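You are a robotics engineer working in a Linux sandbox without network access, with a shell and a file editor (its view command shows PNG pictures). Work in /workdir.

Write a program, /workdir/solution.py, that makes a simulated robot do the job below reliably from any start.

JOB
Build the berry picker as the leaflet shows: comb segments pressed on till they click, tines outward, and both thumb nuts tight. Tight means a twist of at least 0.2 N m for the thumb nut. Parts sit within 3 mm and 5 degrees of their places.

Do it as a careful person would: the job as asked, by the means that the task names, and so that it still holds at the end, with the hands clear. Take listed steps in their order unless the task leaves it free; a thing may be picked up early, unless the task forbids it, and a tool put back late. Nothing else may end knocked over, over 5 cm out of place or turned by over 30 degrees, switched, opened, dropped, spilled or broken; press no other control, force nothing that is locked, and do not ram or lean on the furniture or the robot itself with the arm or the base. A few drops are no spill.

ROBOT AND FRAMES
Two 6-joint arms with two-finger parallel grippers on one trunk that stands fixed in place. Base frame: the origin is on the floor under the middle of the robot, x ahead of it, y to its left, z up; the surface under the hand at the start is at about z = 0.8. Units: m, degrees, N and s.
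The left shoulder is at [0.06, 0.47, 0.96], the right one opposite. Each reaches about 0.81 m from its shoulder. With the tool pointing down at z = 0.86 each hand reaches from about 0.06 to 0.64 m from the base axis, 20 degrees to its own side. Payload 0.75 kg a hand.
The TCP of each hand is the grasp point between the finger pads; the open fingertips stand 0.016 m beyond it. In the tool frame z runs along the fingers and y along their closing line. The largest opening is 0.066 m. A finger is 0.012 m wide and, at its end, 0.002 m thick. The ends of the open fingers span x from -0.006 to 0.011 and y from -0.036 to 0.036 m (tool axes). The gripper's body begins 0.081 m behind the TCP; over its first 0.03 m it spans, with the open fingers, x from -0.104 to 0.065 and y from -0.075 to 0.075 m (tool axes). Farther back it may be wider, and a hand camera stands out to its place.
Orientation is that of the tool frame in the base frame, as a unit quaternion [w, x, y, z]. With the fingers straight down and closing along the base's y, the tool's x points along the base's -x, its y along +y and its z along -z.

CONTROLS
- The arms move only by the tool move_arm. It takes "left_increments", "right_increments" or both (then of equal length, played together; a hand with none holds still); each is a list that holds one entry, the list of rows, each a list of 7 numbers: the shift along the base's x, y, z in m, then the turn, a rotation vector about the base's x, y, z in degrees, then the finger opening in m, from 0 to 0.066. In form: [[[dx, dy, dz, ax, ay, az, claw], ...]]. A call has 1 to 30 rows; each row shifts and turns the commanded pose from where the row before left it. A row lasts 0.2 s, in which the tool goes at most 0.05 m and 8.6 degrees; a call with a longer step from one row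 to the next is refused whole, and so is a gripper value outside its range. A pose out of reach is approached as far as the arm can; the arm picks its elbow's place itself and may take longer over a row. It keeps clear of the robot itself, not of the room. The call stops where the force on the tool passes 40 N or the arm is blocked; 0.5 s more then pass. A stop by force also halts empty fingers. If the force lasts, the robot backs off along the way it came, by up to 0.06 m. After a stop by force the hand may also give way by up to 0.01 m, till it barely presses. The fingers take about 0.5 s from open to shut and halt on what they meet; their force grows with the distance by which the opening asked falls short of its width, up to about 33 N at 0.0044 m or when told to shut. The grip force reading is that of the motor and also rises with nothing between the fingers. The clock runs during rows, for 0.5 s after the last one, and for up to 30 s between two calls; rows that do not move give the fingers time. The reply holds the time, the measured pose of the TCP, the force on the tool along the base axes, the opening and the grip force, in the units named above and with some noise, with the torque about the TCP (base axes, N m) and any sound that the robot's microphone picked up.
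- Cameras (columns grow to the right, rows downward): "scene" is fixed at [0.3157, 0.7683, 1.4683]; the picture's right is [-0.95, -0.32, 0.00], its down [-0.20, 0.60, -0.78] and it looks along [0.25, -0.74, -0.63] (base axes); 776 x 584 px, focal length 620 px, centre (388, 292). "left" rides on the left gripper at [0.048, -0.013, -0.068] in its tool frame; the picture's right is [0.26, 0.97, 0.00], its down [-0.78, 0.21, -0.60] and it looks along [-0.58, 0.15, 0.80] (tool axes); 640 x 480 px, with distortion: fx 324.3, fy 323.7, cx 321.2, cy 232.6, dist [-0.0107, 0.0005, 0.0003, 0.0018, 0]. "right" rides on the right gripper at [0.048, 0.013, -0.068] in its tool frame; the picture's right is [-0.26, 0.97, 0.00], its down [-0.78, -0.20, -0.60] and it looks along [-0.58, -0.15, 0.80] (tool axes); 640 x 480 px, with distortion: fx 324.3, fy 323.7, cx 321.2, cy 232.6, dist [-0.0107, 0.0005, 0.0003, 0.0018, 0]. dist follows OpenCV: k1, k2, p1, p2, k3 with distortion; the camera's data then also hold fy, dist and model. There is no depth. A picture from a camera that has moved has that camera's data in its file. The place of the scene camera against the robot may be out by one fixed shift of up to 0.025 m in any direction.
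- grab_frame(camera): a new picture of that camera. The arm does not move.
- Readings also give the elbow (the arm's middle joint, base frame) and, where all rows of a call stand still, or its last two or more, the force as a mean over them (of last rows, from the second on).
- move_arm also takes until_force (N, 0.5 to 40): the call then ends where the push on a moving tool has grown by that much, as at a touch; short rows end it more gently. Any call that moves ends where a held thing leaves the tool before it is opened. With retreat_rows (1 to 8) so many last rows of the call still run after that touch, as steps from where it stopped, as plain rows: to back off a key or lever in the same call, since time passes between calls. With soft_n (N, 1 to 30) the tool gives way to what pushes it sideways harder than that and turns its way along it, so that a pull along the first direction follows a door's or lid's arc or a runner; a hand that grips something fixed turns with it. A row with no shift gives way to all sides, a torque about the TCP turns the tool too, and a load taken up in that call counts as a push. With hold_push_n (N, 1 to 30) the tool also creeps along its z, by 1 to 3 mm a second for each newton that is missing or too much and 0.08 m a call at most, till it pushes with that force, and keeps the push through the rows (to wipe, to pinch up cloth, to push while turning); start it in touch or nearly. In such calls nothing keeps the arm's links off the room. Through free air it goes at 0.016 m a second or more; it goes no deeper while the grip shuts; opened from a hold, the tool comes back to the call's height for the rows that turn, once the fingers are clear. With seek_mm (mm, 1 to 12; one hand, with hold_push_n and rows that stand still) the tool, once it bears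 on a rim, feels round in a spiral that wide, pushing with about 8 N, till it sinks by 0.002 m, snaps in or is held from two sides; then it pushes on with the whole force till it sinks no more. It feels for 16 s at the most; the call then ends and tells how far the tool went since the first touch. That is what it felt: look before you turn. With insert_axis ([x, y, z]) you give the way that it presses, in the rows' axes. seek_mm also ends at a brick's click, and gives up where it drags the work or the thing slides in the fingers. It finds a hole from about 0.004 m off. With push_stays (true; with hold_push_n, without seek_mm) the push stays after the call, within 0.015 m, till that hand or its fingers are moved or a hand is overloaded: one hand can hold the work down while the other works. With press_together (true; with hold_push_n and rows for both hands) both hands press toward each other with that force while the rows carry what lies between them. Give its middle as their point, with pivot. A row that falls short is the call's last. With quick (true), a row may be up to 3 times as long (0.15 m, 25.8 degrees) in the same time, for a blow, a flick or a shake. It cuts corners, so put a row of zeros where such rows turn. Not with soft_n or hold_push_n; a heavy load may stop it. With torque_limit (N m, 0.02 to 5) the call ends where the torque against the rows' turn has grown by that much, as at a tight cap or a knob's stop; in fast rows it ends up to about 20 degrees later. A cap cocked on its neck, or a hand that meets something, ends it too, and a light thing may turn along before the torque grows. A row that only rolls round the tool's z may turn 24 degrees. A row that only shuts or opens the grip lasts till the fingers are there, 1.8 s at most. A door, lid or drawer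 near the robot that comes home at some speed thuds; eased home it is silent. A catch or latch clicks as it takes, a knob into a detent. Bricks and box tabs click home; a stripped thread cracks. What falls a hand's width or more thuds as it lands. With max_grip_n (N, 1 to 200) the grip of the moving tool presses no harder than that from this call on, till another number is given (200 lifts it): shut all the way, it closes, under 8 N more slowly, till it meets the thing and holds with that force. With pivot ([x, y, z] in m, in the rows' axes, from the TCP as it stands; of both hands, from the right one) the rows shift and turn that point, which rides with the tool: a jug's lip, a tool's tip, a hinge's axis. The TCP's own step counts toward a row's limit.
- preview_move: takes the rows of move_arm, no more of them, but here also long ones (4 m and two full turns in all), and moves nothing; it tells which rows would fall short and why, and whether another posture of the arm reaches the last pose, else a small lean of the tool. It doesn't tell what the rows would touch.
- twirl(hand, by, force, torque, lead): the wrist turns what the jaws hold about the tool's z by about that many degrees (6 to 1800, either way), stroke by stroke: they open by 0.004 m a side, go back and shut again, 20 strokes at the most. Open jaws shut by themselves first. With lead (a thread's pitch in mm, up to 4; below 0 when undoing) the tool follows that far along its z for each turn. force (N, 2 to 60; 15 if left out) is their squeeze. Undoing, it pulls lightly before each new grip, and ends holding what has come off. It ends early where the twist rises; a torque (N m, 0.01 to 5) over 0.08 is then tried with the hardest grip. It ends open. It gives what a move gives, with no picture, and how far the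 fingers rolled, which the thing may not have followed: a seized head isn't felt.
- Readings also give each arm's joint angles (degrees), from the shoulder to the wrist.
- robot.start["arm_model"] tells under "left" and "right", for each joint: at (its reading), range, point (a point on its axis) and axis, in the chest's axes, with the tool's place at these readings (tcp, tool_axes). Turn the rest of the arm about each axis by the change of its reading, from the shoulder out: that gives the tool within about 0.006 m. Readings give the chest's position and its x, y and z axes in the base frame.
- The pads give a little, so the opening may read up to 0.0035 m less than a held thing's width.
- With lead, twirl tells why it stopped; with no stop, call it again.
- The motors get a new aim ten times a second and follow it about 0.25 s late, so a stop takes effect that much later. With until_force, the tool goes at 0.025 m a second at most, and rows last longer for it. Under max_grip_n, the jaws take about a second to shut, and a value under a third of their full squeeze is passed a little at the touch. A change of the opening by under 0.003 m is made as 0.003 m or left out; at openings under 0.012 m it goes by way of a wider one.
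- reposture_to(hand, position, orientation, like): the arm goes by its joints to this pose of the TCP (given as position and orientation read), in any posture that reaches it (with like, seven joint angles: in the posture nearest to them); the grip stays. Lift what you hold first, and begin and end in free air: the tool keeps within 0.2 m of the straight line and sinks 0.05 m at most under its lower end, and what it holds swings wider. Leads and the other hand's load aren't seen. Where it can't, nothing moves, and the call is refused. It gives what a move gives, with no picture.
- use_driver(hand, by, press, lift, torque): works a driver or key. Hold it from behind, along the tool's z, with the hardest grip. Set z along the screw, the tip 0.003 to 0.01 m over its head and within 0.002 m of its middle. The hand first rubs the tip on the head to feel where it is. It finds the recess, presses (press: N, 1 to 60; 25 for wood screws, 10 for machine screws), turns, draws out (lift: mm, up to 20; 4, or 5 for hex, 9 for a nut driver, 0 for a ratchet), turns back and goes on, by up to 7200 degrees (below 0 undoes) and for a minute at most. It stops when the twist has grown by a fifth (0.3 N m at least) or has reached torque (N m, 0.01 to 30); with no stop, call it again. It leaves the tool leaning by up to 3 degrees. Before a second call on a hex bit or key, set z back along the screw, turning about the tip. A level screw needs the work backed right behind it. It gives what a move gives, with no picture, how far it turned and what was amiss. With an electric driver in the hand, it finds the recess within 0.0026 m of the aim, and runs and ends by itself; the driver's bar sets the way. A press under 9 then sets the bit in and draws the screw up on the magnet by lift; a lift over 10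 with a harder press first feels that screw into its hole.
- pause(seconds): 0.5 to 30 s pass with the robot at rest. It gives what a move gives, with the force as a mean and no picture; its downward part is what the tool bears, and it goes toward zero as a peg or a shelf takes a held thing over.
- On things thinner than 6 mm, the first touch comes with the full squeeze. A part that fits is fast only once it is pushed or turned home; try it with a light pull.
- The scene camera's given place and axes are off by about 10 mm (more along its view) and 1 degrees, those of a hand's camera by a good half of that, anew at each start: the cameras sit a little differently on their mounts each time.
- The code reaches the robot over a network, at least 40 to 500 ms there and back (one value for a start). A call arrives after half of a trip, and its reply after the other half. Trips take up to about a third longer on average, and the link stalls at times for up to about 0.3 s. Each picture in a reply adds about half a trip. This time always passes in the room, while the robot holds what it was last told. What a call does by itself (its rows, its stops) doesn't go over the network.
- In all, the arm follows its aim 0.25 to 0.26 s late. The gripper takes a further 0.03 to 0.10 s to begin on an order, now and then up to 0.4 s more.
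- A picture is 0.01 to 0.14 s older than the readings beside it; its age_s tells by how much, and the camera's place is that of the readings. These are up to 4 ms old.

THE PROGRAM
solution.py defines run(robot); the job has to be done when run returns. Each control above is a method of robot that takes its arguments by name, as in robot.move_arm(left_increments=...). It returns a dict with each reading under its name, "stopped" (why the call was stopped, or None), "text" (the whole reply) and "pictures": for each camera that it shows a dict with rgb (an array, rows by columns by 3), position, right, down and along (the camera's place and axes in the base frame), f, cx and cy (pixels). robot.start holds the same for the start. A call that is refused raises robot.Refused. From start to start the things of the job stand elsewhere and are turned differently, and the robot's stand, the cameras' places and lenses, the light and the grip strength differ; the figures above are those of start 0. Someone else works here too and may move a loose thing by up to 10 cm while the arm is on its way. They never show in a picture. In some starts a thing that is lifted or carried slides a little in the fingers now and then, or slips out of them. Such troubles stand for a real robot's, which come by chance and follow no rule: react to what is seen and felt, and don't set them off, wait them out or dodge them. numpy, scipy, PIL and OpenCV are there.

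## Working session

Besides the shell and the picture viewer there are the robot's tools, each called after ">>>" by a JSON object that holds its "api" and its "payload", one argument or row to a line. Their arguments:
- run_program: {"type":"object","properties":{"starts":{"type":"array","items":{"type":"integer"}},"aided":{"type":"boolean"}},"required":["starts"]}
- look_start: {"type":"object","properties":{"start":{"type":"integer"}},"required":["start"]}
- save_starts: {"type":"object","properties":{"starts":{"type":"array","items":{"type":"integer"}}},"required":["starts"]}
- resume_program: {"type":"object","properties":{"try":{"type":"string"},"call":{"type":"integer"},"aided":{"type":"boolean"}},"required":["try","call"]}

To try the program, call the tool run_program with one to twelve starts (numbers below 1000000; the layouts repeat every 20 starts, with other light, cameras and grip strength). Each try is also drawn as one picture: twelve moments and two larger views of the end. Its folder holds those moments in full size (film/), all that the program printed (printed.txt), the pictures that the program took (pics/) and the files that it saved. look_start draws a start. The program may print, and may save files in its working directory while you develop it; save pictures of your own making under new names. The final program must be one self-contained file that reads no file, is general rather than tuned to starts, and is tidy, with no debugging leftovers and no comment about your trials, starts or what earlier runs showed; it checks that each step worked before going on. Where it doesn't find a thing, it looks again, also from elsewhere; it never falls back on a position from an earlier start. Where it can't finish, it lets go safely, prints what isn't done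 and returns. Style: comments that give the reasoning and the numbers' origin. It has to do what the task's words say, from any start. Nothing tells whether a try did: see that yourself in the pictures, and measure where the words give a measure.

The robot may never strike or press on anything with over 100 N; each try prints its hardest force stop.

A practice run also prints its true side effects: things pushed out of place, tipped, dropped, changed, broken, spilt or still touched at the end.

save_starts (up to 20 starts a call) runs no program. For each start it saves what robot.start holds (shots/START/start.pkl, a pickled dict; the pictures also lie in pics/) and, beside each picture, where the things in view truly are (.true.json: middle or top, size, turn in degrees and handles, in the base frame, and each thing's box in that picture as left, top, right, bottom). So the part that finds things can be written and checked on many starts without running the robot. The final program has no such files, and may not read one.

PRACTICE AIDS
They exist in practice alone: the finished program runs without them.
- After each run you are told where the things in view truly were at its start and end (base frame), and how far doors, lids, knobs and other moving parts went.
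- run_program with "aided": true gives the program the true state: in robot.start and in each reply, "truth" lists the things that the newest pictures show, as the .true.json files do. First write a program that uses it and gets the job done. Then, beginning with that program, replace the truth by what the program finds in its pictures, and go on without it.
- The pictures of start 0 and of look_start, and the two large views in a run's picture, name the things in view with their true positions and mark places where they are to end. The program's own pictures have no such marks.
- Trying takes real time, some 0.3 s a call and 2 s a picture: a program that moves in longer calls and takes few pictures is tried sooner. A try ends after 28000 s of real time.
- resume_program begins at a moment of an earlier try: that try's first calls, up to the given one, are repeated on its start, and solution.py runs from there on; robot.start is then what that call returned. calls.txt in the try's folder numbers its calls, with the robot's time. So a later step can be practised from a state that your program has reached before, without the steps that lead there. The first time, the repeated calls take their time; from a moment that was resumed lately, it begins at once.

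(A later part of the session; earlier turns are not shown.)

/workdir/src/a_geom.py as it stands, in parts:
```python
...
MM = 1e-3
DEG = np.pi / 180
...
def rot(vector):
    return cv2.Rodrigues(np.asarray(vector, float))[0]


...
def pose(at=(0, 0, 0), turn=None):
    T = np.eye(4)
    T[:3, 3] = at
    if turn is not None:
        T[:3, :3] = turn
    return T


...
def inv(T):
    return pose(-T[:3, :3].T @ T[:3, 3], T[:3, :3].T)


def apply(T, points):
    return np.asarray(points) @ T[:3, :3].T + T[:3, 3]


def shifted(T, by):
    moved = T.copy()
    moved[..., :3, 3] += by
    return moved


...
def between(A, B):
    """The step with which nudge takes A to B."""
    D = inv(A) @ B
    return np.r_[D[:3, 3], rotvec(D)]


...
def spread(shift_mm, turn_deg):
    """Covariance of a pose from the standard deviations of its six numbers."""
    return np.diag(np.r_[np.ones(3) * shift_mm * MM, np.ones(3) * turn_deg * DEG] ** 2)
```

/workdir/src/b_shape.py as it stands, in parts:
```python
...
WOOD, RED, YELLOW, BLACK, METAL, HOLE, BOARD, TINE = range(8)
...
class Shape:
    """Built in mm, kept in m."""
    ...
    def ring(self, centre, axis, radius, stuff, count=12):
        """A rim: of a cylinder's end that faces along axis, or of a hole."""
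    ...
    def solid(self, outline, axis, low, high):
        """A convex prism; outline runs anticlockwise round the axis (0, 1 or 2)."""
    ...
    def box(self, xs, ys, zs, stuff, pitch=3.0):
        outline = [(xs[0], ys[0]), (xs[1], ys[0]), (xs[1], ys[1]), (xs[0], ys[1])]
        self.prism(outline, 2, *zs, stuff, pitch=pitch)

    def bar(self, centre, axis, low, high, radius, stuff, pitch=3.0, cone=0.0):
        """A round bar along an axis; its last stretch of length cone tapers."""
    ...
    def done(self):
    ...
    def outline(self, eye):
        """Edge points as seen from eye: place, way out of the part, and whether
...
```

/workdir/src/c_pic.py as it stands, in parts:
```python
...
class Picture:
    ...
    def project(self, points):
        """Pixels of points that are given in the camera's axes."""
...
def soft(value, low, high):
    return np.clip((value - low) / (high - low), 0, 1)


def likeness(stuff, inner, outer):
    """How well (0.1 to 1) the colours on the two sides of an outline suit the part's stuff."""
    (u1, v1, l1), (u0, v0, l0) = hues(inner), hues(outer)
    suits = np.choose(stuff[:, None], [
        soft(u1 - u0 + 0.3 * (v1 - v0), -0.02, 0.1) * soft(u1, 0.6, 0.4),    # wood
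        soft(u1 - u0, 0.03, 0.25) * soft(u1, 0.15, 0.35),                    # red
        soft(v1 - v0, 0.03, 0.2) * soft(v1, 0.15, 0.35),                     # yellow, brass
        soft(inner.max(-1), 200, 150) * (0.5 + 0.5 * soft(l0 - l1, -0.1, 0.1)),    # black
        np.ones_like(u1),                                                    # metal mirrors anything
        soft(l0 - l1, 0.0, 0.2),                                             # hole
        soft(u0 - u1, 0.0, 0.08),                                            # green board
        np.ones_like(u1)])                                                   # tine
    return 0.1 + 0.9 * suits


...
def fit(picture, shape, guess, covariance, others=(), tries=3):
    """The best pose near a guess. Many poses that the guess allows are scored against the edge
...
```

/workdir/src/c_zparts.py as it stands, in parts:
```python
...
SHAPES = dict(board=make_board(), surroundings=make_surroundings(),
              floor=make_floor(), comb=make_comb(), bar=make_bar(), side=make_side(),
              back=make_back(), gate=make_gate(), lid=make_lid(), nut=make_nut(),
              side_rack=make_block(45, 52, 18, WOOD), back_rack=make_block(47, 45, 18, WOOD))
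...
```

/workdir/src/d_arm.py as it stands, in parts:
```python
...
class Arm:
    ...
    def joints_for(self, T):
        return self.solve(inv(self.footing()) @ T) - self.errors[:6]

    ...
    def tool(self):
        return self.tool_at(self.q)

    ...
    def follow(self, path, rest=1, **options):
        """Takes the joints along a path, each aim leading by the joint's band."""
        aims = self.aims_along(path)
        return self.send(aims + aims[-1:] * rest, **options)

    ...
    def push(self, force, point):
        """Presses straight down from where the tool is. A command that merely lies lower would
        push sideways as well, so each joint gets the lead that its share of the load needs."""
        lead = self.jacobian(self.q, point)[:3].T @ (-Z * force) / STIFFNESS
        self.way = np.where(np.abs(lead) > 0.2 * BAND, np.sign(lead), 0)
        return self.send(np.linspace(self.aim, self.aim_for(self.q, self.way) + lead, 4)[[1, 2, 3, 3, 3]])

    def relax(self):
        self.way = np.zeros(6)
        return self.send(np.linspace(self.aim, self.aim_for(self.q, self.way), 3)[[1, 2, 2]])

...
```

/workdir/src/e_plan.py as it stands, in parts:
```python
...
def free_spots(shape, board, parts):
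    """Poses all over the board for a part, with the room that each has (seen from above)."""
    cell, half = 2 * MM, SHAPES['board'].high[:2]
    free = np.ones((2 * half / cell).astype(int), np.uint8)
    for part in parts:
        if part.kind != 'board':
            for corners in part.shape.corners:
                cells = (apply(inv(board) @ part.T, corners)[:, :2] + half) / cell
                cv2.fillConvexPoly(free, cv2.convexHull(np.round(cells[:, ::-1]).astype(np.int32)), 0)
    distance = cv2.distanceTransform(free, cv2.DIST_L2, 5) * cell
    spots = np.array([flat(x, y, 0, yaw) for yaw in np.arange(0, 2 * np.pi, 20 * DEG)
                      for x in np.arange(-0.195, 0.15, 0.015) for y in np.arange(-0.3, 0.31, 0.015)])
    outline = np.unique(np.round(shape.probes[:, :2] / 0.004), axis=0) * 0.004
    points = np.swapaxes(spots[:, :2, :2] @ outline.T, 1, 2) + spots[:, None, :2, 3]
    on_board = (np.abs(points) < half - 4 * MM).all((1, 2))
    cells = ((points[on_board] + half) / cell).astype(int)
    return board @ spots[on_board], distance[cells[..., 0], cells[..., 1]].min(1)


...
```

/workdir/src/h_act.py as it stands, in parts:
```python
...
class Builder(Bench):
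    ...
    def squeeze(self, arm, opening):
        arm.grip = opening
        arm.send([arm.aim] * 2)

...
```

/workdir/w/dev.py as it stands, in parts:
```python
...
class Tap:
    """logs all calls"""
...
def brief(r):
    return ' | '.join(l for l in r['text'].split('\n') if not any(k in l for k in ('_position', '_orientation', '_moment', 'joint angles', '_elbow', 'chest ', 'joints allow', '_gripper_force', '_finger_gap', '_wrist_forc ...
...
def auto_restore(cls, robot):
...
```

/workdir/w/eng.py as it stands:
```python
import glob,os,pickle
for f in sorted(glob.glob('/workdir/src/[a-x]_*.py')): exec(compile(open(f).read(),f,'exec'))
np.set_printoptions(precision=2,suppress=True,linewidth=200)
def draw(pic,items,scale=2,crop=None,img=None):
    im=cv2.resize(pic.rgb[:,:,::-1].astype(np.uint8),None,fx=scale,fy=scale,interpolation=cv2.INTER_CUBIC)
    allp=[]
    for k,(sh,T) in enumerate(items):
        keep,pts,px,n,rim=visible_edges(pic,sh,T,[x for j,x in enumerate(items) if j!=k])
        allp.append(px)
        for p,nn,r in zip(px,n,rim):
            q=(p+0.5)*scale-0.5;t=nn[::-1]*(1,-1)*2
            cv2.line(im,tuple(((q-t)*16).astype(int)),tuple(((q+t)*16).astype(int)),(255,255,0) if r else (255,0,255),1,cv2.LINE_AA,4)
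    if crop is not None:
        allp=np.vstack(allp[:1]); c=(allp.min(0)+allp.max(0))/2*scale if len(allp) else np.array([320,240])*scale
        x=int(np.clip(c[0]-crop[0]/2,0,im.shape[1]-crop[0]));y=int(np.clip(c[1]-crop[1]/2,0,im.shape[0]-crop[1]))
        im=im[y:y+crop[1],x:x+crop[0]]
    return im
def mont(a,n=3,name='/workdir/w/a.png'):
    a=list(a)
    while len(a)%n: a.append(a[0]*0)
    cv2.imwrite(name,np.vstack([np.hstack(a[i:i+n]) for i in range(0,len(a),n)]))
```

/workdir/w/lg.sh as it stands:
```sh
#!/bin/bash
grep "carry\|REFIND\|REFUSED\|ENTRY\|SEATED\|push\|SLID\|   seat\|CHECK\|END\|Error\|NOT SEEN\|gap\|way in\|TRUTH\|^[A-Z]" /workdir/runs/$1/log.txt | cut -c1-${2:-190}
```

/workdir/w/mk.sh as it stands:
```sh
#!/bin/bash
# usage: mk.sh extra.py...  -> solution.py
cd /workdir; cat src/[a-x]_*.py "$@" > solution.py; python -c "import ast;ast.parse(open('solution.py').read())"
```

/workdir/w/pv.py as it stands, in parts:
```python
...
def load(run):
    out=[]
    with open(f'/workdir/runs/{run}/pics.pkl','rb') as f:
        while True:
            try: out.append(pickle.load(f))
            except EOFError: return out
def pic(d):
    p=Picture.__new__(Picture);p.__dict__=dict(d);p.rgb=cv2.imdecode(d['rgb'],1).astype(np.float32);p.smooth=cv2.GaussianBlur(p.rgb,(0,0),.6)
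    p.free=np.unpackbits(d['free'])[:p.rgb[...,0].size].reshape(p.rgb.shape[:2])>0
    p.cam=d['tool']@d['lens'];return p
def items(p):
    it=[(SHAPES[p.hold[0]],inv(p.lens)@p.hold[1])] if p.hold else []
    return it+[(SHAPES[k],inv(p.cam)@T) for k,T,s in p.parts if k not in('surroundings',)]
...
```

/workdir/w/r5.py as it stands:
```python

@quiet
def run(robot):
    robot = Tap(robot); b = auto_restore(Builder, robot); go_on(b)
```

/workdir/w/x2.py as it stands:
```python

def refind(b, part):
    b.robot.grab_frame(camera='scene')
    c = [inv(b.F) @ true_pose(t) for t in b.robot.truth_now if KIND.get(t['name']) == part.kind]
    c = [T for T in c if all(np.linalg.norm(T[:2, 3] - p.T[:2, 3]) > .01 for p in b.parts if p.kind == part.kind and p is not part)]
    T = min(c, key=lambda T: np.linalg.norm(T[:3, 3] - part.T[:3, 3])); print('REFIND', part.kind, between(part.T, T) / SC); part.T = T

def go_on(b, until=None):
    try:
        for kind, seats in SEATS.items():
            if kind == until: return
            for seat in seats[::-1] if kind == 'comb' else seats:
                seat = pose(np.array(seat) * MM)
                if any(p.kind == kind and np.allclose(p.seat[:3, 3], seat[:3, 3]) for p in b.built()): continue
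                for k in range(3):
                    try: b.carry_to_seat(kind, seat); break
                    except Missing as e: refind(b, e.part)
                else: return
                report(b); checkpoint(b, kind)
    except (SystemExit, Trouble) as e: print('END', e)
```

```bash
cd /workdir; python - <<'E'
p='src/e_plan.py'; s=open(p).read()
s=s.replace("""    outline = np.unique(np.round(shape.probes[:, :2] / 0.004), axis=0) * 0.004
    points = np.swapaxes(spots[:, :2, :2] @ outline.T, 1, 2) + spots[:, None, :2, 3]
""","""    footprint = np.array(list(itertools.product(*[np.linspace(low, high, int((high - low) / 0.012) + 2)
                                                  for low, high in zip(shape.low[:2], shape.high[:2])])))
    points = np.swapaxes(spots[:, :2, :2] @ footprint.T, 1, 2) + spots[:, None, :2, 3]
""")
open(p,'w').write(s)
E
w/mk.sh w/dev.py w/x2.py w/r5.py; cd w; python pv.py 018_start6 13,14,15,18 full
```

```text
(no output)
```

View /workdir/w/a.png

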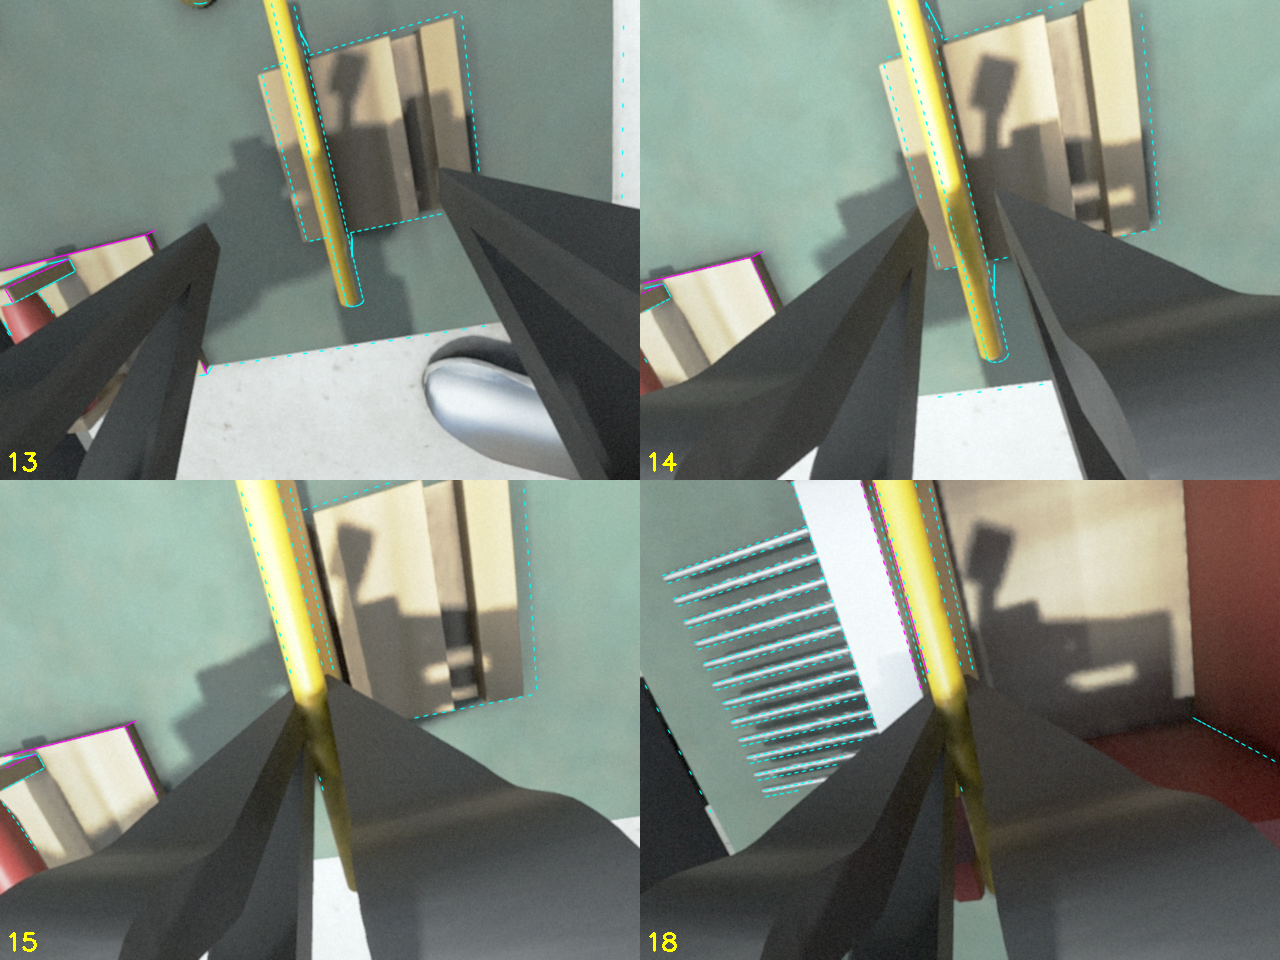

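>>> {"api": "resume_program", "payload": {
  "try": "018_start6",
  "call": 375,
  "aided": true
}}

```text
start 6: the program ran to its end; ended at 820 s after 65 calls; force stops 0; side effects: picker nut1 is still touched; picture: runs/019_start6/film.png
truly, at the start (base frame, m): clamp bar middle [0.435, -0.215, 0.829], turned -90.0 degrees; picker side middle [0.505, 0.335, 0.852], turned -90.0 degrees; picker side middle [0.505, 0.275, 0.852], turned -90.0 degrees; picker back middle [0.555, -0.195, 0.852], turned -90.0 degrees; berry gate middle [0.505, -0.195, 0.847], turned -90.0 degrees; handle plate middle [0.317, -0.272, 0.84], turned -179.0 degrees; comb segment middle [0.345, 0.407, 0.824], turned -90.0 degrees; comb segment middle [0.345, 0.359, 0.824], turned -90.0 degrees; comb segment middle [0.345, 0.311, 0.824], turned -90.0 degrees; comb segment middle [0.342, 0.264, 0.824], turned -104.0 degrees; comb segment middle [0.359, 0.178, 0.824], turned -139.0 degrees; comb segment middle [0.268, 0.065, 0.824], turned 29.0 degrees; thumb nut middle [0.322, -0.076, 0.823], turned 169.0 degrees; thumb nut middle [0.462, -0.097, 0.823], turned 142.0 degrees; picker floor middle [0.425, 0.055, 0.862], turned -90.0 degrees; picker work board middle [0.445, 0.055, 0.807], turned -90.0 degrees
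truly, at the end (base frame, m): clamp bar middle [0.37, 0.056, 0.839], turned -89.0 degrees; picker side middle [0.423, 0.117, 0.856], turned -89.0 degrees; picker side middle [0.424, -0.005, 0.856], turned -90.0 degrees; berry gate middle [0.395, 0.054, 0.86], turned -90.0 degrees; handle plate middle [0.435, 0.056, 0.912], turned -90.0 degrees; comb segment middle [0.332, 0.011, 0.834], turned -90.0 degrees; comb segment middle [0.331, 0.101, 0.834], turned -90.0 degrees; comb segment middle [0.331, 0.083, 0.834], turned -90.0 degrees; comb segment middle [0.331, 0.065, 0.834], turned -90.0 degrees; comb segment middle [0.332, 0.029, 0.834], turned -90.0 degrees; comb segment middle [0.331, 0.047, 0.834], turned -90.0 degrees; thumb nut middle [0.435, 0.117, 0.913], turned 170.0 degrees; thumb nut middle [0.462, -0.097, 0.823], turned 142.0 degrees; picker floor middle [0.424, 0.056, 0.862], turned -90.0 degrees; picker work board middle [0.445, 0.055, 0.807], turned -90.0 degrees; side wall block middle [0.515, 0.306, 0.824], turned 1.0 degrees
   ENTRY nut 2 loops 1 next 3 sunk [[-0.8, -0.7, 6.0]] [0.9, -0.6, 3.8] time_s: 819.8
CHECKPOINT 440 nut on cpu 8 t 819.8 755.5
END
```

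```bash
cd /workdir; cut -c1-170 runs/019_start6/log.txt
```

```text
restored /workdir/runs/018_start6/ck_375.pkl
carry lid right direct 7.5 lean 35 [-0.11 -0.33 -0.  ] [0.01 0.   0.07]
  [pic 0 call 377]
   fit lid 0.62 n248 [-1.5 -3.5 -0.6 -0.4  0.   0.2]
  [pic 1 call 379]
   fit lid 0.67 n208 [-1.1 -2.6 -0.8 -0.5  0.1 -0. ]
   hover [-0.71 -1.41 -0.54 -0.2  -0.22  0.11]
   at part [-0.01  0.61  0.44  0.21 -0.28 -0.12]
   gap 0.0208 0.022
  [pic 2 call 385]
   fit held lid 0.61 n199 [ 0.  -0.3  0.1 -0.2  0.1 -0.2]
  [pic 3 call 387]
   fit held lid 0.63 n201 [-0.1 -0.3  0.1 -0.3  0.1 -0.2]
   fit floor 0.80 n157 [ 0.   0.3  0.   0.  -0.  -0.1]
   hover [-0.94 -0.57 -4.37] [-0.12  0.54  0.25]
  [pic 4 call 390]
   fit held lid 0.62 n201 [-0.1 -0.3  0.1 -0.3  0.2 -0.2]
   fit floor 0.71 n186 [-0.   0.1 -0.   0.  -0.  -0. ]
   miss [[-0.6, -0.7, -4.2], [-1.3, -0.7, -4.4]]
   hover [-0.2  -0.06 -1.16] [-0.17  0.21 -0.12]
  [pic 5 call 394]
   fit held lid 0.63 n199 [-0.1 -0.4  0.  -0.3  0.2 -0.2]
   fit floor 0.73 n183 [-0.   0.1 -0.   0.  -0.   0.1]
   miss [[-0.4, -0.2, -1.0], [0.0, -0.2, -1.4]]
   ENTRY lid 0 loops 2 next 3 sunk [[-0.1, 0.3, 4.8], [0.1, 0.3, 4.8]] [12.4, 22.1, 0.7] time_s: 734.2
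   seat [-0.24 -0.21 -0.12] [-5.2, -11.1, 1.8] time_s: 737.2
   push 5 [-0.36 -0.35 -0.47] [-3.5, -8.4, 6.8] time_s: 739.0
  [pic 6 call 399]
   fit held lid 0.56 n200 [-0.9 -0.5 -0.  -0.5  0.9 -0.3]
   fit floor 0.54 n271 [-0.2 -0.1  0.2 -0.2  0.1 -0.1]
   SEATED lid [-0.19  0.75  0.13 -0.11  1.09 -0.08]
  [pic 7 call 402]
   fit floor 0.64 n647 [-0.2 -0.9 -0.2 -0.1 -0.1 -0.1]
TRUTH floor [-1.  2.  0.] [('bar', -54.0, -1.0, 10.0, 1, 1), ('side', -1.0, 61.0, 10.0, 2, 0), ('side', 0.0, -62.0, 10.0, 0, 0), ('back', 59.0, 0.0, 10.0, -179, 0), ('gat
CHECKPOINT 402 lid cpu 4 t 650.1 744.6
carry nut left direct 0.5 lean 10 [-0.1  -0.13  0.  ] [0.01 0.06 0.08]
  [pic 8 call 406]
   fit nut 0.34 n70 [-1.2 -0.6 -1.3 -0.   0.1 -5. ]
  [pic 9 call 408]
   fit nut 0.37 n74 [-1.3 -1.2 -2.2 -0.   0.1 -1.3]
   hover [-1.67  1.04  2.58 -0.06 -0.5  -0.15]
   at part [ 1.8  -0.61 -3.2   0.37  0.14 -0.14]
   gap 0.0247 0.026000000000000002
  [pic 10 call 414]
   fit held nut 0.48 n50 [-0.2 -0.2 -0.3 -0.2 -0.   0. ]
   fit      slid? 0.59 n52 [-0.3 -0.4 -1.5 -1.9 -0.   0. ]
  [pic 11 call 416]
   fit held nut 0.54 n50 [-0.2 -0.2 -0.3 -0.2 -0.   0. ]
   fit      slid? 0.66 n52 [-0.3 -0.2 -1.7 -1.6 -0.   0. ]
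   fit floor 0.46 n445 [ 0.  -0.7 -0.8 -0.   0.  -0.1]
   hover [-1.56 -0.6  -0.26] [ 0.23  0.13 -0.07]
  [pic 12 call 419]
   fit held nut 0.54 n50 [-0.2 -0.2 -0.3 -0.2 -0.   0. ]
   fit      slid? 0.63 n51 [-0.3 -0.3 -1.5 -1.6 -0.   0. ]
   fit floor 0.42 n419 [-0.4 -0.2 -0.  -0.1 -0.2 -0.2]
   fit floor 0.43 n417 [-0.4 -0.2 -0.1  0.  -0.1 -0. ]
   miss [[-1.4, -0.6, -0.9]]
   hover [1.64 0.74 1.26] [-0.02 -0.39 -0.14]
  [pic 13 call 423]
   fit held nut 0.52 n50 [-0.1 -0.3 -0.4 -0.2 -0.   0. ]
   fit      slid? 0.63 n51 [-0.3 -0.3 -1.6 -1.7 -0.   0. ]
   fit floor 0.46 n421 [-0.1  0.1 -0.3  0.  -0.1  0.1]
   miss [[1.5, 0.8, 1.3]]
   hover [-0.55 -0.13 -2.66] [0.06 0.16 0.22]
  [pic 14 call 427]
   fit held nut 0.55 n50 [-0.2 -0.2 -0.4 -0.2 -0.   0. ]
   fit      slid? 0.69 n51 [-0.3 -0.3 -1.6 -1.7 -0.   0. ]
   fit floor 0.46 n416 [-0.1  0.1 -0.3  0.  -0.   0.1]
   miss [[-0.6, -0.2, -2.7]]
   ENTRY nut 0 loops 3 next 3 sunk [[0.5, 1.2, 2.4]] [-0.6, -0.2, 6.2] time_s: 797.6
   ENTRY nut 0 loops 3 next None sunk [[0.4, 1.4, 2.7]] [-1.5, 0.3, 7.8] time_s: 799.3
   hover [ 0.39 -0.82  1.03] [-0.02 -0.27 -0.02]
  [pic 15 call 433]
   fit held nut 0.53 n50 [-0.2 -0.3 -0.4 -0.1 -0.   0. ]
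   fit      slid? 0.61 n51 [-0.3 -0.2 -1.4 -1.  -0.   0. ]
   fit floor 0.43 n424 [-0.2 -0.  -0.2  0.  -0.1 -0.1]
   fit floor 0.43 n423 [-0.3 -0.  -0.2  0.  -0.1 -0.1]
   miss [[0.5, -0.8, 0.9]]
   ENTRY nut 1 loops 1 next 3 sunk [[0.4, 0.9, 2.8]] [4.1, -3.4, 9.0] time_s: 808.6
   ENTRY nut 1 loops 1 next None sunk [[0.3, 1.1, 2.9]] [4.3, -3.6, 9.6] time_s: 810.4
   hover [0.31 0.08 0.93] [ 0.06 -0.12  0.05]
  [pic 16 call 439]
   fit held nut 0.51 n50 [-0.2 -0.3 -0.3  0.  -0.   0. ]
   fit      slid? 0.59 n50 [-0.3  0.3 -1.7  0.9 -0.   0. ]
   fit floor 0.43 n425 [-0.2 -0.2 -0.1  0.  -0.1 -0.1]
   fit floor 0.43 n425 [-0.2 -0.2 -0.1  0.  -0.1 -0.1]
   miss [[0.3, 0.4, 0.9]]
   ENTRY nut 2 loops 1 next 3 sunk [[-0.8, -0.7, 6.0]] [0.9, -0.6, 3.8] time_s: 819.8
CHECKPOINT 440 nut on cpu 8 t 819.8 755.5
END 
```

```bash
cd /workdir/w; cat > t28.py <<'E'
from pv import *
out=[]
def zoom(run,i,kind,held,sc=4,size=(420,420),raw=False):
    p=pic(load(run)[i]); p.rgb=(p.rgb/255)**.7*255
    if held: it=[(SHAPES[kind],inv(p.lens)@p.hold[1])]
    else:
        c=[inv(p.cam)@T for k,T,s in p.parts if k==kind]; it=[(SHAPES[kind],min(c,key=lambda T:np.linalg.norm(T[:3,3])))]
    c=(p.project(apply(it[0][1],SHAPES[kind].middle))*sc).astype(int)
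    im=draw(p,[] if raw else it,sc); x,y=np.maximum(c-np.array(size)//2,0)
    return im[y:y+size[1],x:x+size[0]]
if __name__=='__main__':
  mont([zoom('019_start6',8,'nut',0,5,raw=True),zoom('019_start6',9,'nut',0,4,raw=True),zoom('019_start6',10,'nut',1,3,raw=True),zoom('019_start6',8,'nut',0,5),zoom('019_start6',9,'nut',0,4),zoom('019_start6',10,'nut',1,3)],3)
E
python t28.py
```

```text
(no output)
```

View /workdir/w/a.png

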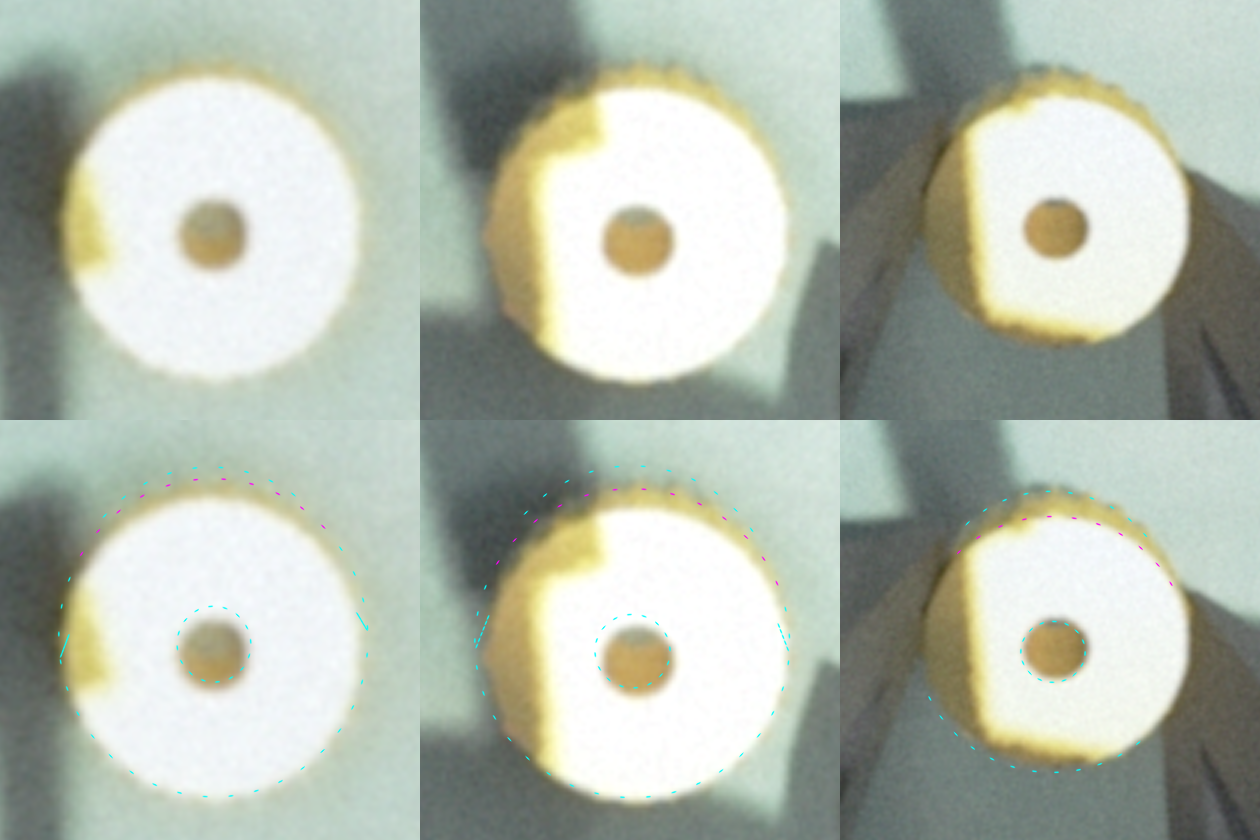

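```bash
cd /workdir
cat > w/r6.py <<'E'

@quiet
def run(robot):
    robot = Tap(robot); b = auto_restore(Builder, robot); arm = b.arms[0]
    def show(tag):
        r = arm.reply; robot.grab_frame(camera='left')
        n = [t for t in robot.truth_now if t['name'] == 'thumb nut' and t['centre'][2] > .85]; f = [t for t in robot.truth_now if t['name'] == 'picker floor']
        print(tag, (arm.tool[:3, 3] / MM).round(1), r['left_wrist_force'], r['left_moment'], r['left_finger_gap'], brief(r), [(t['centre'], t['yaw'], t['tilt'], {k: v for k, v in t.items() if k not in ('name', 'centre', 'yaw', 'tilt', 'size', 'foot_top_z')}) for t in n], [(t['centre'][:2], t['yaw']) for t in f])
    show('start'); print(arm.q / DEG)
    nut = arm.tool @ arm.hold; print(nut[:3, 3] / MM)
    arm.push(3, apply(arm.hold, (0, 0, 0))); show('push'); arm.relax(); show('relax')
    nut = arm.tool @ arm.hold; c = pose(nut[:3, 3]); T0 = arm.tool
    def at(a, dz=0): return shifted(c @ pose(turn=rot(Z * a * DEG)) @ inv(c) @ T0, Z * dz)
    def turn(a0, a1, dz, **o):
        ok = arm.follow(arm.joints_for(np.array([at(a, dz) for a in np.linspace(a0, a1, int(abs(a1 - a0) / 8) + 2)[1:]])), rest=2, **o); return ok
    s = 60 if arm.q[5] < 0 else 0
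    lo, hi = (-120, 0) if arm.joints_for(at(-120))[5] * arm.q[5] > 0 or abs(arm.q[5]) < 1 else (-10, 110)
    print(lo, hi)
    turn(0, lo, -3 * MM); show('turned')
    for k in range(14):
        b.squeeze(arm, .034); dz = arm.tool[2, 3] - T0[2, 3] if k == 0 else dz
        turn(lo, hi, dz); b.squeeze(arm, 0); show('regrip')
        z0 = arm.tool[2, 3]; turn(hi, lo, dz - 2 * MM); show('turned %d' % k); dz = arm.tool[2, 3] - T0[2, 3]
E
w/mk.sh w/dev.py w/x2.py w/r6.py
```

```text
(no output)
```

>>> {"api": "resume_program", "payload": {
  "try": "019_start6",
  "call": 440,
  "aided": true
}}

```text
start 6: the program ran to its end; ended at 1008 s after 91 calls; force stops 0; side effects: none; picture: runs/020_start6/film.png
truly, at the start (base frame, m): clamp bar middle [0.435, -0.215, 0.829], turned -90.0 degrees; picker side middle [0.505, 0.335, 0.852], turned -90.0 degrees; picker side middle [0.505, 0.275, 0.852], turned -90.0 degrees; picker back middle [0.555, -0.195, 0.852], turned -90.0 degrees; berry gate middle [0.505, -0.195, 0.847], turned -90.0 degrees; handle plate middle [0.317, -0.272, 0.84], turned -179.0 degrees; comb segment middle [0.345, 0.407, 0.824], turned -90.0 degrees; comb segment middle [0.345, 0.359, 0.824], turned -90.0 degrees; comb segment middle [0.345, 0.311, 0.824], turned -90.0 degrees; comb segment middle [0.342, 0.264, 0.824], turned -104.0 degrees; comb segment middle [0.359, 0.178, 0.824], turned -139.0 degrees; comb segment middle [0.268, 0.065, 0.824], turned 29.0 degrees; thumb nut middle [0.322, -0.076, 0.823], turned 169.0 degrees; thumb nut middle [0.462, -0.097, 0.823], turned 142.0 degrees; picker floor middle [0.425, 0.055, 0.862], turned -90.0 degrees; picker work board middle [0.445, 0.055, 0.807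], turned -90.0 degrees
truly, at the end (base frame, m): clamp bar middle [0.371, 0.059, 0.839], turned -89.0 degrees; picker side middle [0.424, 0.121, 0.856], turned -88.0 degrees; picker side middle [0.426, -0.001, 0.856], turned -89.0 degrees; berry gate middle [0.396, 0.058, 0.86], turned -89.0 degrees; handle plate middle [0.437, 0.06, 0.912], turned -89.0 degrees; comb segment middle [0.333, 0.013, 0.834], turned -89.0 degrees; comb segment middle [0.332, 0.103, 0.834], turned -89.0 degrees; comb segment middle [0.332, 0.085, 0.834], turned -89.0 degrees; comb segment middle [0.332, 0.067, 0.834], turned -89.0 degrees; comb segment middle [0.333, 0.031, 0.834], turned -89.0 degrees; comb segment middle [0.332, 0.049, 0.834], turned -89.0 degrees; thumb nut middle [0.435, 0.122, 0.907], turned 42.0 degrees; thumb nut middle [0.462, -0.097, 0.823], turned 142.0 degrees; picker floor middle [0.425, 0.06, 0.862], turned -89.0 degrees; picker work board middle [0.445, 0.055, 0.807], turned -90.0 degrees; side wall block middle [0.515, 0.306, 0.824], turned 1.0 degrees
turned 12 [ 12.8  59.6 125.9] [0.0, 0.4, 1.9] [0.03, 0.12, 0.11] 0.0 time_s: 994.7 [([0.435, 0.122, 0.907], 42.0, 0, {})] [([0.425, 0.06], -89.0)]
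regrip [  9.5  66.2 131.7] [8.7, -7.3, -0.7] [-0.08, -0.01, -0.13] 0.0 time_s: 1002.5 [([0.435, 0.122, 0.907], 42.0, 0, {})] [([0.425, 0.06], -89.0)]
turned 13 [  9.7  60.3 128.8] [-14.0, 14.3, -4.1] [-0.11, -0.06, 0.13] 0.0 time_s: 1007.3 [([0.435, 0.122, 0.907], 42.0, 0, {})] [([0.425, 0.06], -89.0)]
```

```bash
cd /workdir; cut -c1-250 runs/020_start6/log.txt
```

```text
restored /workdir/runs/019_start6/ck_440.pkl
start [ 10.5  66.4 111.2] [0.9, -0.6, 3.8] [0.1, 0.09, 0.06] 0.0246 time_s: 819.8 [([0.435, 0.117, 0.913], 170.0, 3, {})] [([0.424, 0.056], -90.0)]
[ 40.01  28.15  76.08   8.33  68.15 129.95]
[10.26 62.39 87.91]
push [  9.4  67.7 106.7] [8.9, -7.0, 8.5] [0.08, 0.08, -0.07] 0.0244 time_s: 822.0 [([0.434, 0.118, 0.909], 169.0, 0, {})] [([0.424, 0.057], -89.0)]
relax [  9.3  67.7 106.8] [5.5, -4.3, 1.2] [0.07, -0.12, 0.0] 0.0244 time_s: 823.8 [([0.434, 0.118, 0.909], 169.0, 0, {})] [([0.424, 0.057], -89.0)]
-120 0
turned [ 13.3  61.8 106.3] [-11.9, 10.7, -0.5] [-0.27, 0.05, 0.14] 0.0244 time_s: 828.6 [([0.434, 0.119, 0.909], 49.0, 0, {})] [([0.424, 0.057], -89.0)]
regrip [  9.4  69.1 106.4] [4.9, -3.6, 0.2] [-0.03, -0.21, -0.06] 0.0244 time_s: 837.2 [([0.434, 0.119, 0.909], 49.0, 0, {})] [([0.424, 0.058], -89.0)]
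turned 0 [ 12.5  62.1 106.2] [-12.5, 12.8, -0.8] [-0.22, -0.04, 0.16] 0.0244 time_s: 842.0 [([0.432, 0.12, 0.908], -71.0, 0, {})] [([0.423, 0.058], -88.0)]
regrip [  9.   68.7 107.8] [7.5, -4.5, 0.4] [0.0, -0.06, -0.08] 0.0244 time_s: 850.6 [([0.434, 0.12, 0.908], -72.0, 0, {})] [([0.424, 0.058], -88.0)]
turned 1 [ 12.   63.3 107.5] [-12.7, 11.7, 0.0] [-0.17, 0.07, 0.17] 0.0244 time_s: 855.4 [([0.433, 0.121, 0.908], 168.0, 0, {})] [([0.423, 0.059], -88.0)]
regrip [  8.9  68.1 108.5] [10.2, -7.1, -0.3] [0.02, 0.13, -0.16] 0.0244 time_s: 863.9 [([0.433, 0.121, 0.908], 168.0, 0, {})] [([0.424, 0.059], -88.0)]
turned 2 [ 11.6  64.  108.3] [-14.0, 12.2, 0.4] [0.01, 0.02, 0.19] 0.0244 time_s: 868.7 [([0.433, 0.121, 0.908], 48.0, 0, {})] [([0.424, 0.059], -88.0)]
regrip [  8.8  68.4 109.7] [8.2, -4.7, 0.4] [-0.05, 0.12, -0.1] 0.0244 time_s: 876.3 [([0.434, 0.121, 0.908], 48.0, 0, {})] [([0.424, 0.059], -88.0)]
turned 3 [ 10.7  64.5 109.1] [-15.8, 14.5, 0.4] [-0.04, 0.02, 0.16] 0.0244 time_s: 881.1 [([0.433, 0.121, 0.907], -72.0, 0, {})] [([0.423, 0.06], -88.0)]
regrip [  9.5  68.8 109.8] [8.2, -4.9, -0.6] [-0.06, 0.05, -0.19] 0.0244 time_s: 888.8 [([0.434, 0.121, 0.907], -72.0, 0, {})] [([0.424, 0.06], -88.0)]
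turned 4 [ 11.9  64.7 109.4] [-9.6, 8.4, 0.2] [0.13, -0.01, 0.16] 0.0244 time_s: 893.7 [([0.434, 0.121, 0.907], 167.0, 0, {})] [([0.424, 0.06], -88.0)]
regrip [  9.7  68.8 112.1] [6.6, -5.1, 0.3] [-0.04, -0.1, -0.08] 0.0244 time_s: 901.4 [([0.434, 0.121, 0.907], 167.0, 0, {})] [([0.424, 0.06], -89.0)]
turned 5 [ 11.5  64.8 111.7] [-15.4, 15.4, 0.5] [-0.03, -0.08, 0.18] 0.0244 time_s: 906.2 [([0.433, 0.122, 0.907], 47.0, 0, {})] [([0.424, 0.06], -88.0)]
regrip [  9.7  69.5 116.4] [10.9, -8.9, -1.3] [-0.03, 0.02, -0.07] 0.0 time_s: 914.1 [([0.433, 0.122, 0.907], 47.0, 0, {})] [([0.424, 0.06], -88.0)]
turned 6 [ 11.7  64.5 114.6] [-14.0, 13.9, -0.6] [-0.06, 0.01, 0.16] 0.0 time_s: 918.9 [([0.433, 0.122, 0.907], 47.0, 0, {})] [([0.424, 0.06], -88.0)]
regrip [  9.5  67.1 118.2] [9.4, -7.5, 0.2] [0.0, -0.17, -0.04] 0.0 time_s: 926.8 [([0.435, 0.122, 0.907], 42.0, 0, {})] [([0.425, 0.06], -89.0)]
turned 7 [ 11.   62.9 116. ] [-8.9, 8.8, -1.1] [0.08, 0.06, 0.12] 0.0 time_s: 931.6 [([0.435, 0.122, 0.907], 42.0, 0, {})] [([0.425, 0.06], -89.0)]
regrip [ 10.1  68.1 120.4] [12.6, -8.0, 0.2] [0.01, 0.15, -0.12] 0.0 time_s: 939.4 [([0.435, 0.122, 0.907], 42.0, 0, {})] [([0.425, 0.06], -89.0)]
turned 8 [ 11.1  62.4 117.8] [-14.3, 13.4, -2.5] [-0.12, -0.02, 0.15] 0.0 time_s: 944.2 [([0.435, 0.122, 0.907], 42.0, 0, {})] [([0.425, 0.06], -89.0)]
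regrip [  8.9  68.4 122.3] [11.0, -7.8, -0.8] [-0.07, 0.02, -0.14] 0.0 time_s: 952.0 [([0.435, 0.122, 0.907], 42.0, 0, {})] [([0.425, 0.06], -89.0)]
turned 9 [ 10.9  61.6 119.4] [-13.9, 13.3, -2.8] [-0.14, -0.1, 0.16] 0.0 time_s: 956.8 [([0.435, 0.122, 0.907], 42.0, 0, {})] [([0.425, 0.06], -89.0)]
regrip [  9.4  67.3 123.5] [13.0, -9.6, 0.6] [0.03, 0.11, -0.14] 0.0 time_s: 964.6 [([0.435, 0.122, 0.907], 42.0, 0, {})] [([0.425, 0.06], -89.0)]
turned 10 [ 11.   61.2 121.7] [-14.6, 12.3, -3.2] [-0.11, 0.0, 0.14] 0.0 time_s: 969.4 [([0.435, 0.122, 0.907], 42.0, 0, {})] [([0.425, 0.06], -89.0)]
regrip [  8.3  66.8 126.7] [7.7, -6.6, -1.4] [-0.02, -0.13, -0.08] 0.0 time_s: 977.2 [([0.435, 0.122, 0.907], 42.0, 0, {})] [([0.425, 0.06], -89.0)]
turned 11 [ 11.   60.6 123.4] [-14.6, 13.7, -3.9] [-0.13, -0.05, 0.15] 0.0 time_s: 982.1 [([0.435, 0.122, 0.907], 42.0, 0, {})] [([0.425, 0.06], -89.0)]
regrip [  8.6  66.  128.6] [10.9, -8.2, 0.3] [-0.01, 0.08, -0.08] 0.0 time_s: 989.9 [([0.435, 0.122, 0.907], 42.0, 0, {})] [([0.425, 0.06], -89.0)]
turned 12 [ 12.8  59.6 125.9] [0.0, 0.4, 1.9] [0.03, 0.12, 0.11] 0.0 time_s: 994.7 [([0.435, 0.122, 0.907], 42.0, 0, {})] [([0.425, 0.06], -89.0)]
regrip [  9.5  66.2 131.7] [8.7, -7.3, -0.7] [-0.08, -0.01, -0.13] 0.0 time_s: 1002.5 [([0.435, 0.122, 0.907], 42.0, 0, {})] [([0.425, 0.06], -89.0)]
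turned 13 [  9.7  60.3 128.8] [-14.0, 14.3, -4.1] [-0.11, -0.06, 0.13] 0.0 time_s: 1007.3 [([0.435, 0.122, 0.907], 42.0, 0, {})] [([0.425, 0.06], -89.0)]
```

```bash
cd /workdir
python - <<'E'
p='src/c_pic.py'; s=open(p).read()
s=s.replace("""        soft(v1 - v0, 0.03, 0.2) * soft(v1, 0.15, 0.35),                     # yellow, brass
""","""        np.maximum(soft(v1 - v0, 0.03, 0.2) * soft(v1, 0.15, 0.35), glare),  # yellow, brass
""")
s=s.replace("""    suits = np.choose(stuff[:, None], [""","""    glare = soft(l1 - l0, 0.1, 0.3) * soft(inner.min(-1), 140, 190)
    suits = np.choose(stuff[:, None], [""")
open(p,'w').write(s)
E
cd w; cat > t29.py <<'E'
from pv import *
def nut(r1,r2,rh,z0,top=16):
    s = Shape()
    s.bar((0, 0), 2, z0, top-1, r2, YELLOW, pitch=2)
    s.ring(np.r_[0, 0, top], Z, r1, YELLOW, 36)
    s.ring(np.r_[0, 0, z0], -Z, r2, YELLOW, 36)
    s.ring(np.r_[0, 0, top], Z, rh, HOLE, 16)
    s.solids=[];s.corners=[];a=np.arange(8)*np.pi/4; s.solid(np.c_[np.cos(a),np.sin(a)]*r1,2,z0,top)
    return s.done()
D=load('019_start6'); P=[pic(D[i]) for i in (8,9,10,12,16)]
for par in [(13,13,3.1,4),(12.6,13,3.1,4),(12.6,13,2.9,4),(12.6,12.8,2.9,2),(12.6,12.8,2.9,0),(12.6,12.8,2.9,6),(12.3,12.8,2.9,4),(12.3,12.8,2.7,4)]:
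    sh=nut(*par); o=[]
    for p in P:
        if p.hold: G=inv(p.lens)@p.hold[1]
        else: G=min([inv(p.cam)@T for k,T,s in p.parts if k=='nut'],key=lambda T:np.linalg.norm(T[:3,3]))
        f=fit(p,sh,G,spread((2,2,2),(.3,.3,.01))); o.append('%.2f %s'%(f.score,(between(G,f.T)[:3]/MM).round(1)))
    print(par,' | '.join(o))
def gate(r,t,h=48):
    s = Shape()
    s.box((-t, t), (-52, 52), (0, h), YELLOW)
    s.bar((h, 0), 1, -67, 67, r, YELLOW)
    for side in (-1, 1): s.ring(np.r_[0, side * 67, h], Y * side, r, YELLOW)
    return s.done()
D=load('018_start6'); P=[pic(D[i]) for i in (13,14,15,17)]
print([t for t in D[13]['truth'] if t['name']=='berry gate'])
for par in [(3.9,2),(4,2),(3.7,2),(3.5,2),(3.5,1.5)]:
    sh=gate(*par); o=[]
    for p in P:
        if p.hold: G=inv(p.lens)@p.hold[1]
        else: G=min([inv(p.cam)@T for k,T,s in p.parts if k=='gate'],key=lambda T:np.linalg.norm(T[:3,3]))
        f=fit(p,sh,G,spread((2,2,3),(.3,.3,1))); o.append('%.2f %s'%(f.score,(between(G,f.T)[:3]/MM).round(1)))
    print(par,' | '.join(o))
from t28 import zoom
mont([zoom('018_start6',14,'gate',0,2,(420,900)),zoom('018_start6',15,'gate',1,2,(420,900),raw=True),zoom('018_start6',15,'gate',1,2,(420,900))],3)
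E
python t29.py
```

```text
(13, 13, 3.1, 4) 0.57 [-1.4 -0.7 -4.8] | 0.61 [-1.6 -1.3 -4.1] | 0.62 [-0.4  0.2 -1.8] | 0.67 [-0.3  0.4 -1.6] | 0.65 [-0.3  0.4 -1.6]
(12.6, 13, 3.1, 4) 0.63 [-1.1 -0.5 -1.9] | 0.66 [-0.9 -1.  -1.5] | 0.64 [-0.2 -0.4  0.1] | 0.69 [-0.1 -0.2  0.4] | 0.61 [-0.1 -0.4  0.7]
(12.6, 13, 2.9, 4) 0.66 [-1.  -0.5 -1.7] | 0.66 [-0.9 -1.  -1.3] | 0.56 [-0.2 -0.5  0.4] | 0.59 [-0.1 -0.3  0.5] | 0.55 [-0.1 -0.4  0.9]
(12.6, 12.8, 2.9, 2) 0.64 [-1.  -0.4 -1.4] | 0.64 [-0.9 -0.9 -1.2] | 0.55 [-0.2 -0.4  0.3] | 0.61 [-0.1 -0.3  0.6] | 0.55 [-0.1 -0.4  0.8]
(12.6, 12.8, 2.9, 0) 0.62 [-1.  -0.4 -1.3] | 0.60 [-0.9 -0.9 -1.2] | 0.52 [-0.2 -0.4  0.2] | 0.58 [-0.1 -0.2  0.5] | 0.52 [-0.1 -0.3  0.7]
(12.6, 12.8, 2.9, 6) 0.66 [-1.  -0.5 -1.6] | 0.66 [-0.8 -0.9 -1.1] | 0.56 [-0.2 -0.7  0.8] | 0.61 [ 0.  -0.6  1.1] | 0.60 [ 0.  -0.5  1.1]
(12.3, 12.8, 2.9, 4) 0.67 [-0.7 -0.3  0.8] | 0.67 [-0.4 -0.7  0.8] | 0.58 [-0.  -1.1  2.1] | 0.62 [ 0.1 -0.9  2.3] | 0.57 [ 0.1 -1.   2.7]
(12.3, 12.8, 2.7, 4) 0.65 [-0.7 -0.2  0.9] | 0.60 [-0.3 -0.7  1. ] | 0.44 [-0.  -1.1  2.3] | 0.48 [ 0.1 -0.9  2.5] | 0.42 [ 0.1 -1.1  2.9]
[{'name': 'berry gate', 'centre': [0.505, -0.195, 0.847], 'size': [0.134, 0.008, 0.052], 'yaw': -90.0, 'tilt': 0, 'foot_top_z': [0.821, 0.873]}]
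(3.9, 2) 0.80 [-3.5 -1.2 -2.9] | 0.75 [-3.2 -0.5 -2.3] | 0.62 [ 2.4 -0.6 -3.3] | 0.61 [1.7 0.  3.1]
(4, 2) 0.80 [-3.6 -1.3 -3.4] | 0.75 [-3.2 -0.6 -2.6] | 0.66 [ 2.2 -0.5 -5.9] | 0.57 [1.5 0.  1.7]
(3.7, 2) 0.71 [-3.4 -0.4 -1. ] | 0.70 [-3.  -1.2  0.2] | 0.59 [ 2.6 -0.7 -0.7] | 0.68 [1.9 0.  5.9]
(3.5, 2) 0.62 [-3.   1.6  2.9] | 0.61 [-3.1  0.  -1. ] | 0.64 [ 2.8  0.  10.7] | 0.71 [2.2 0.1 9.1]
(3.5, 1.5) 0.63 [-2.6  1.4  2.7] | 0.63 [-2.2 -1.6  3.6] | 0.60 [ 3.3 -0.   2.8] | 0.65 [2.7 0.1 9.6]
```

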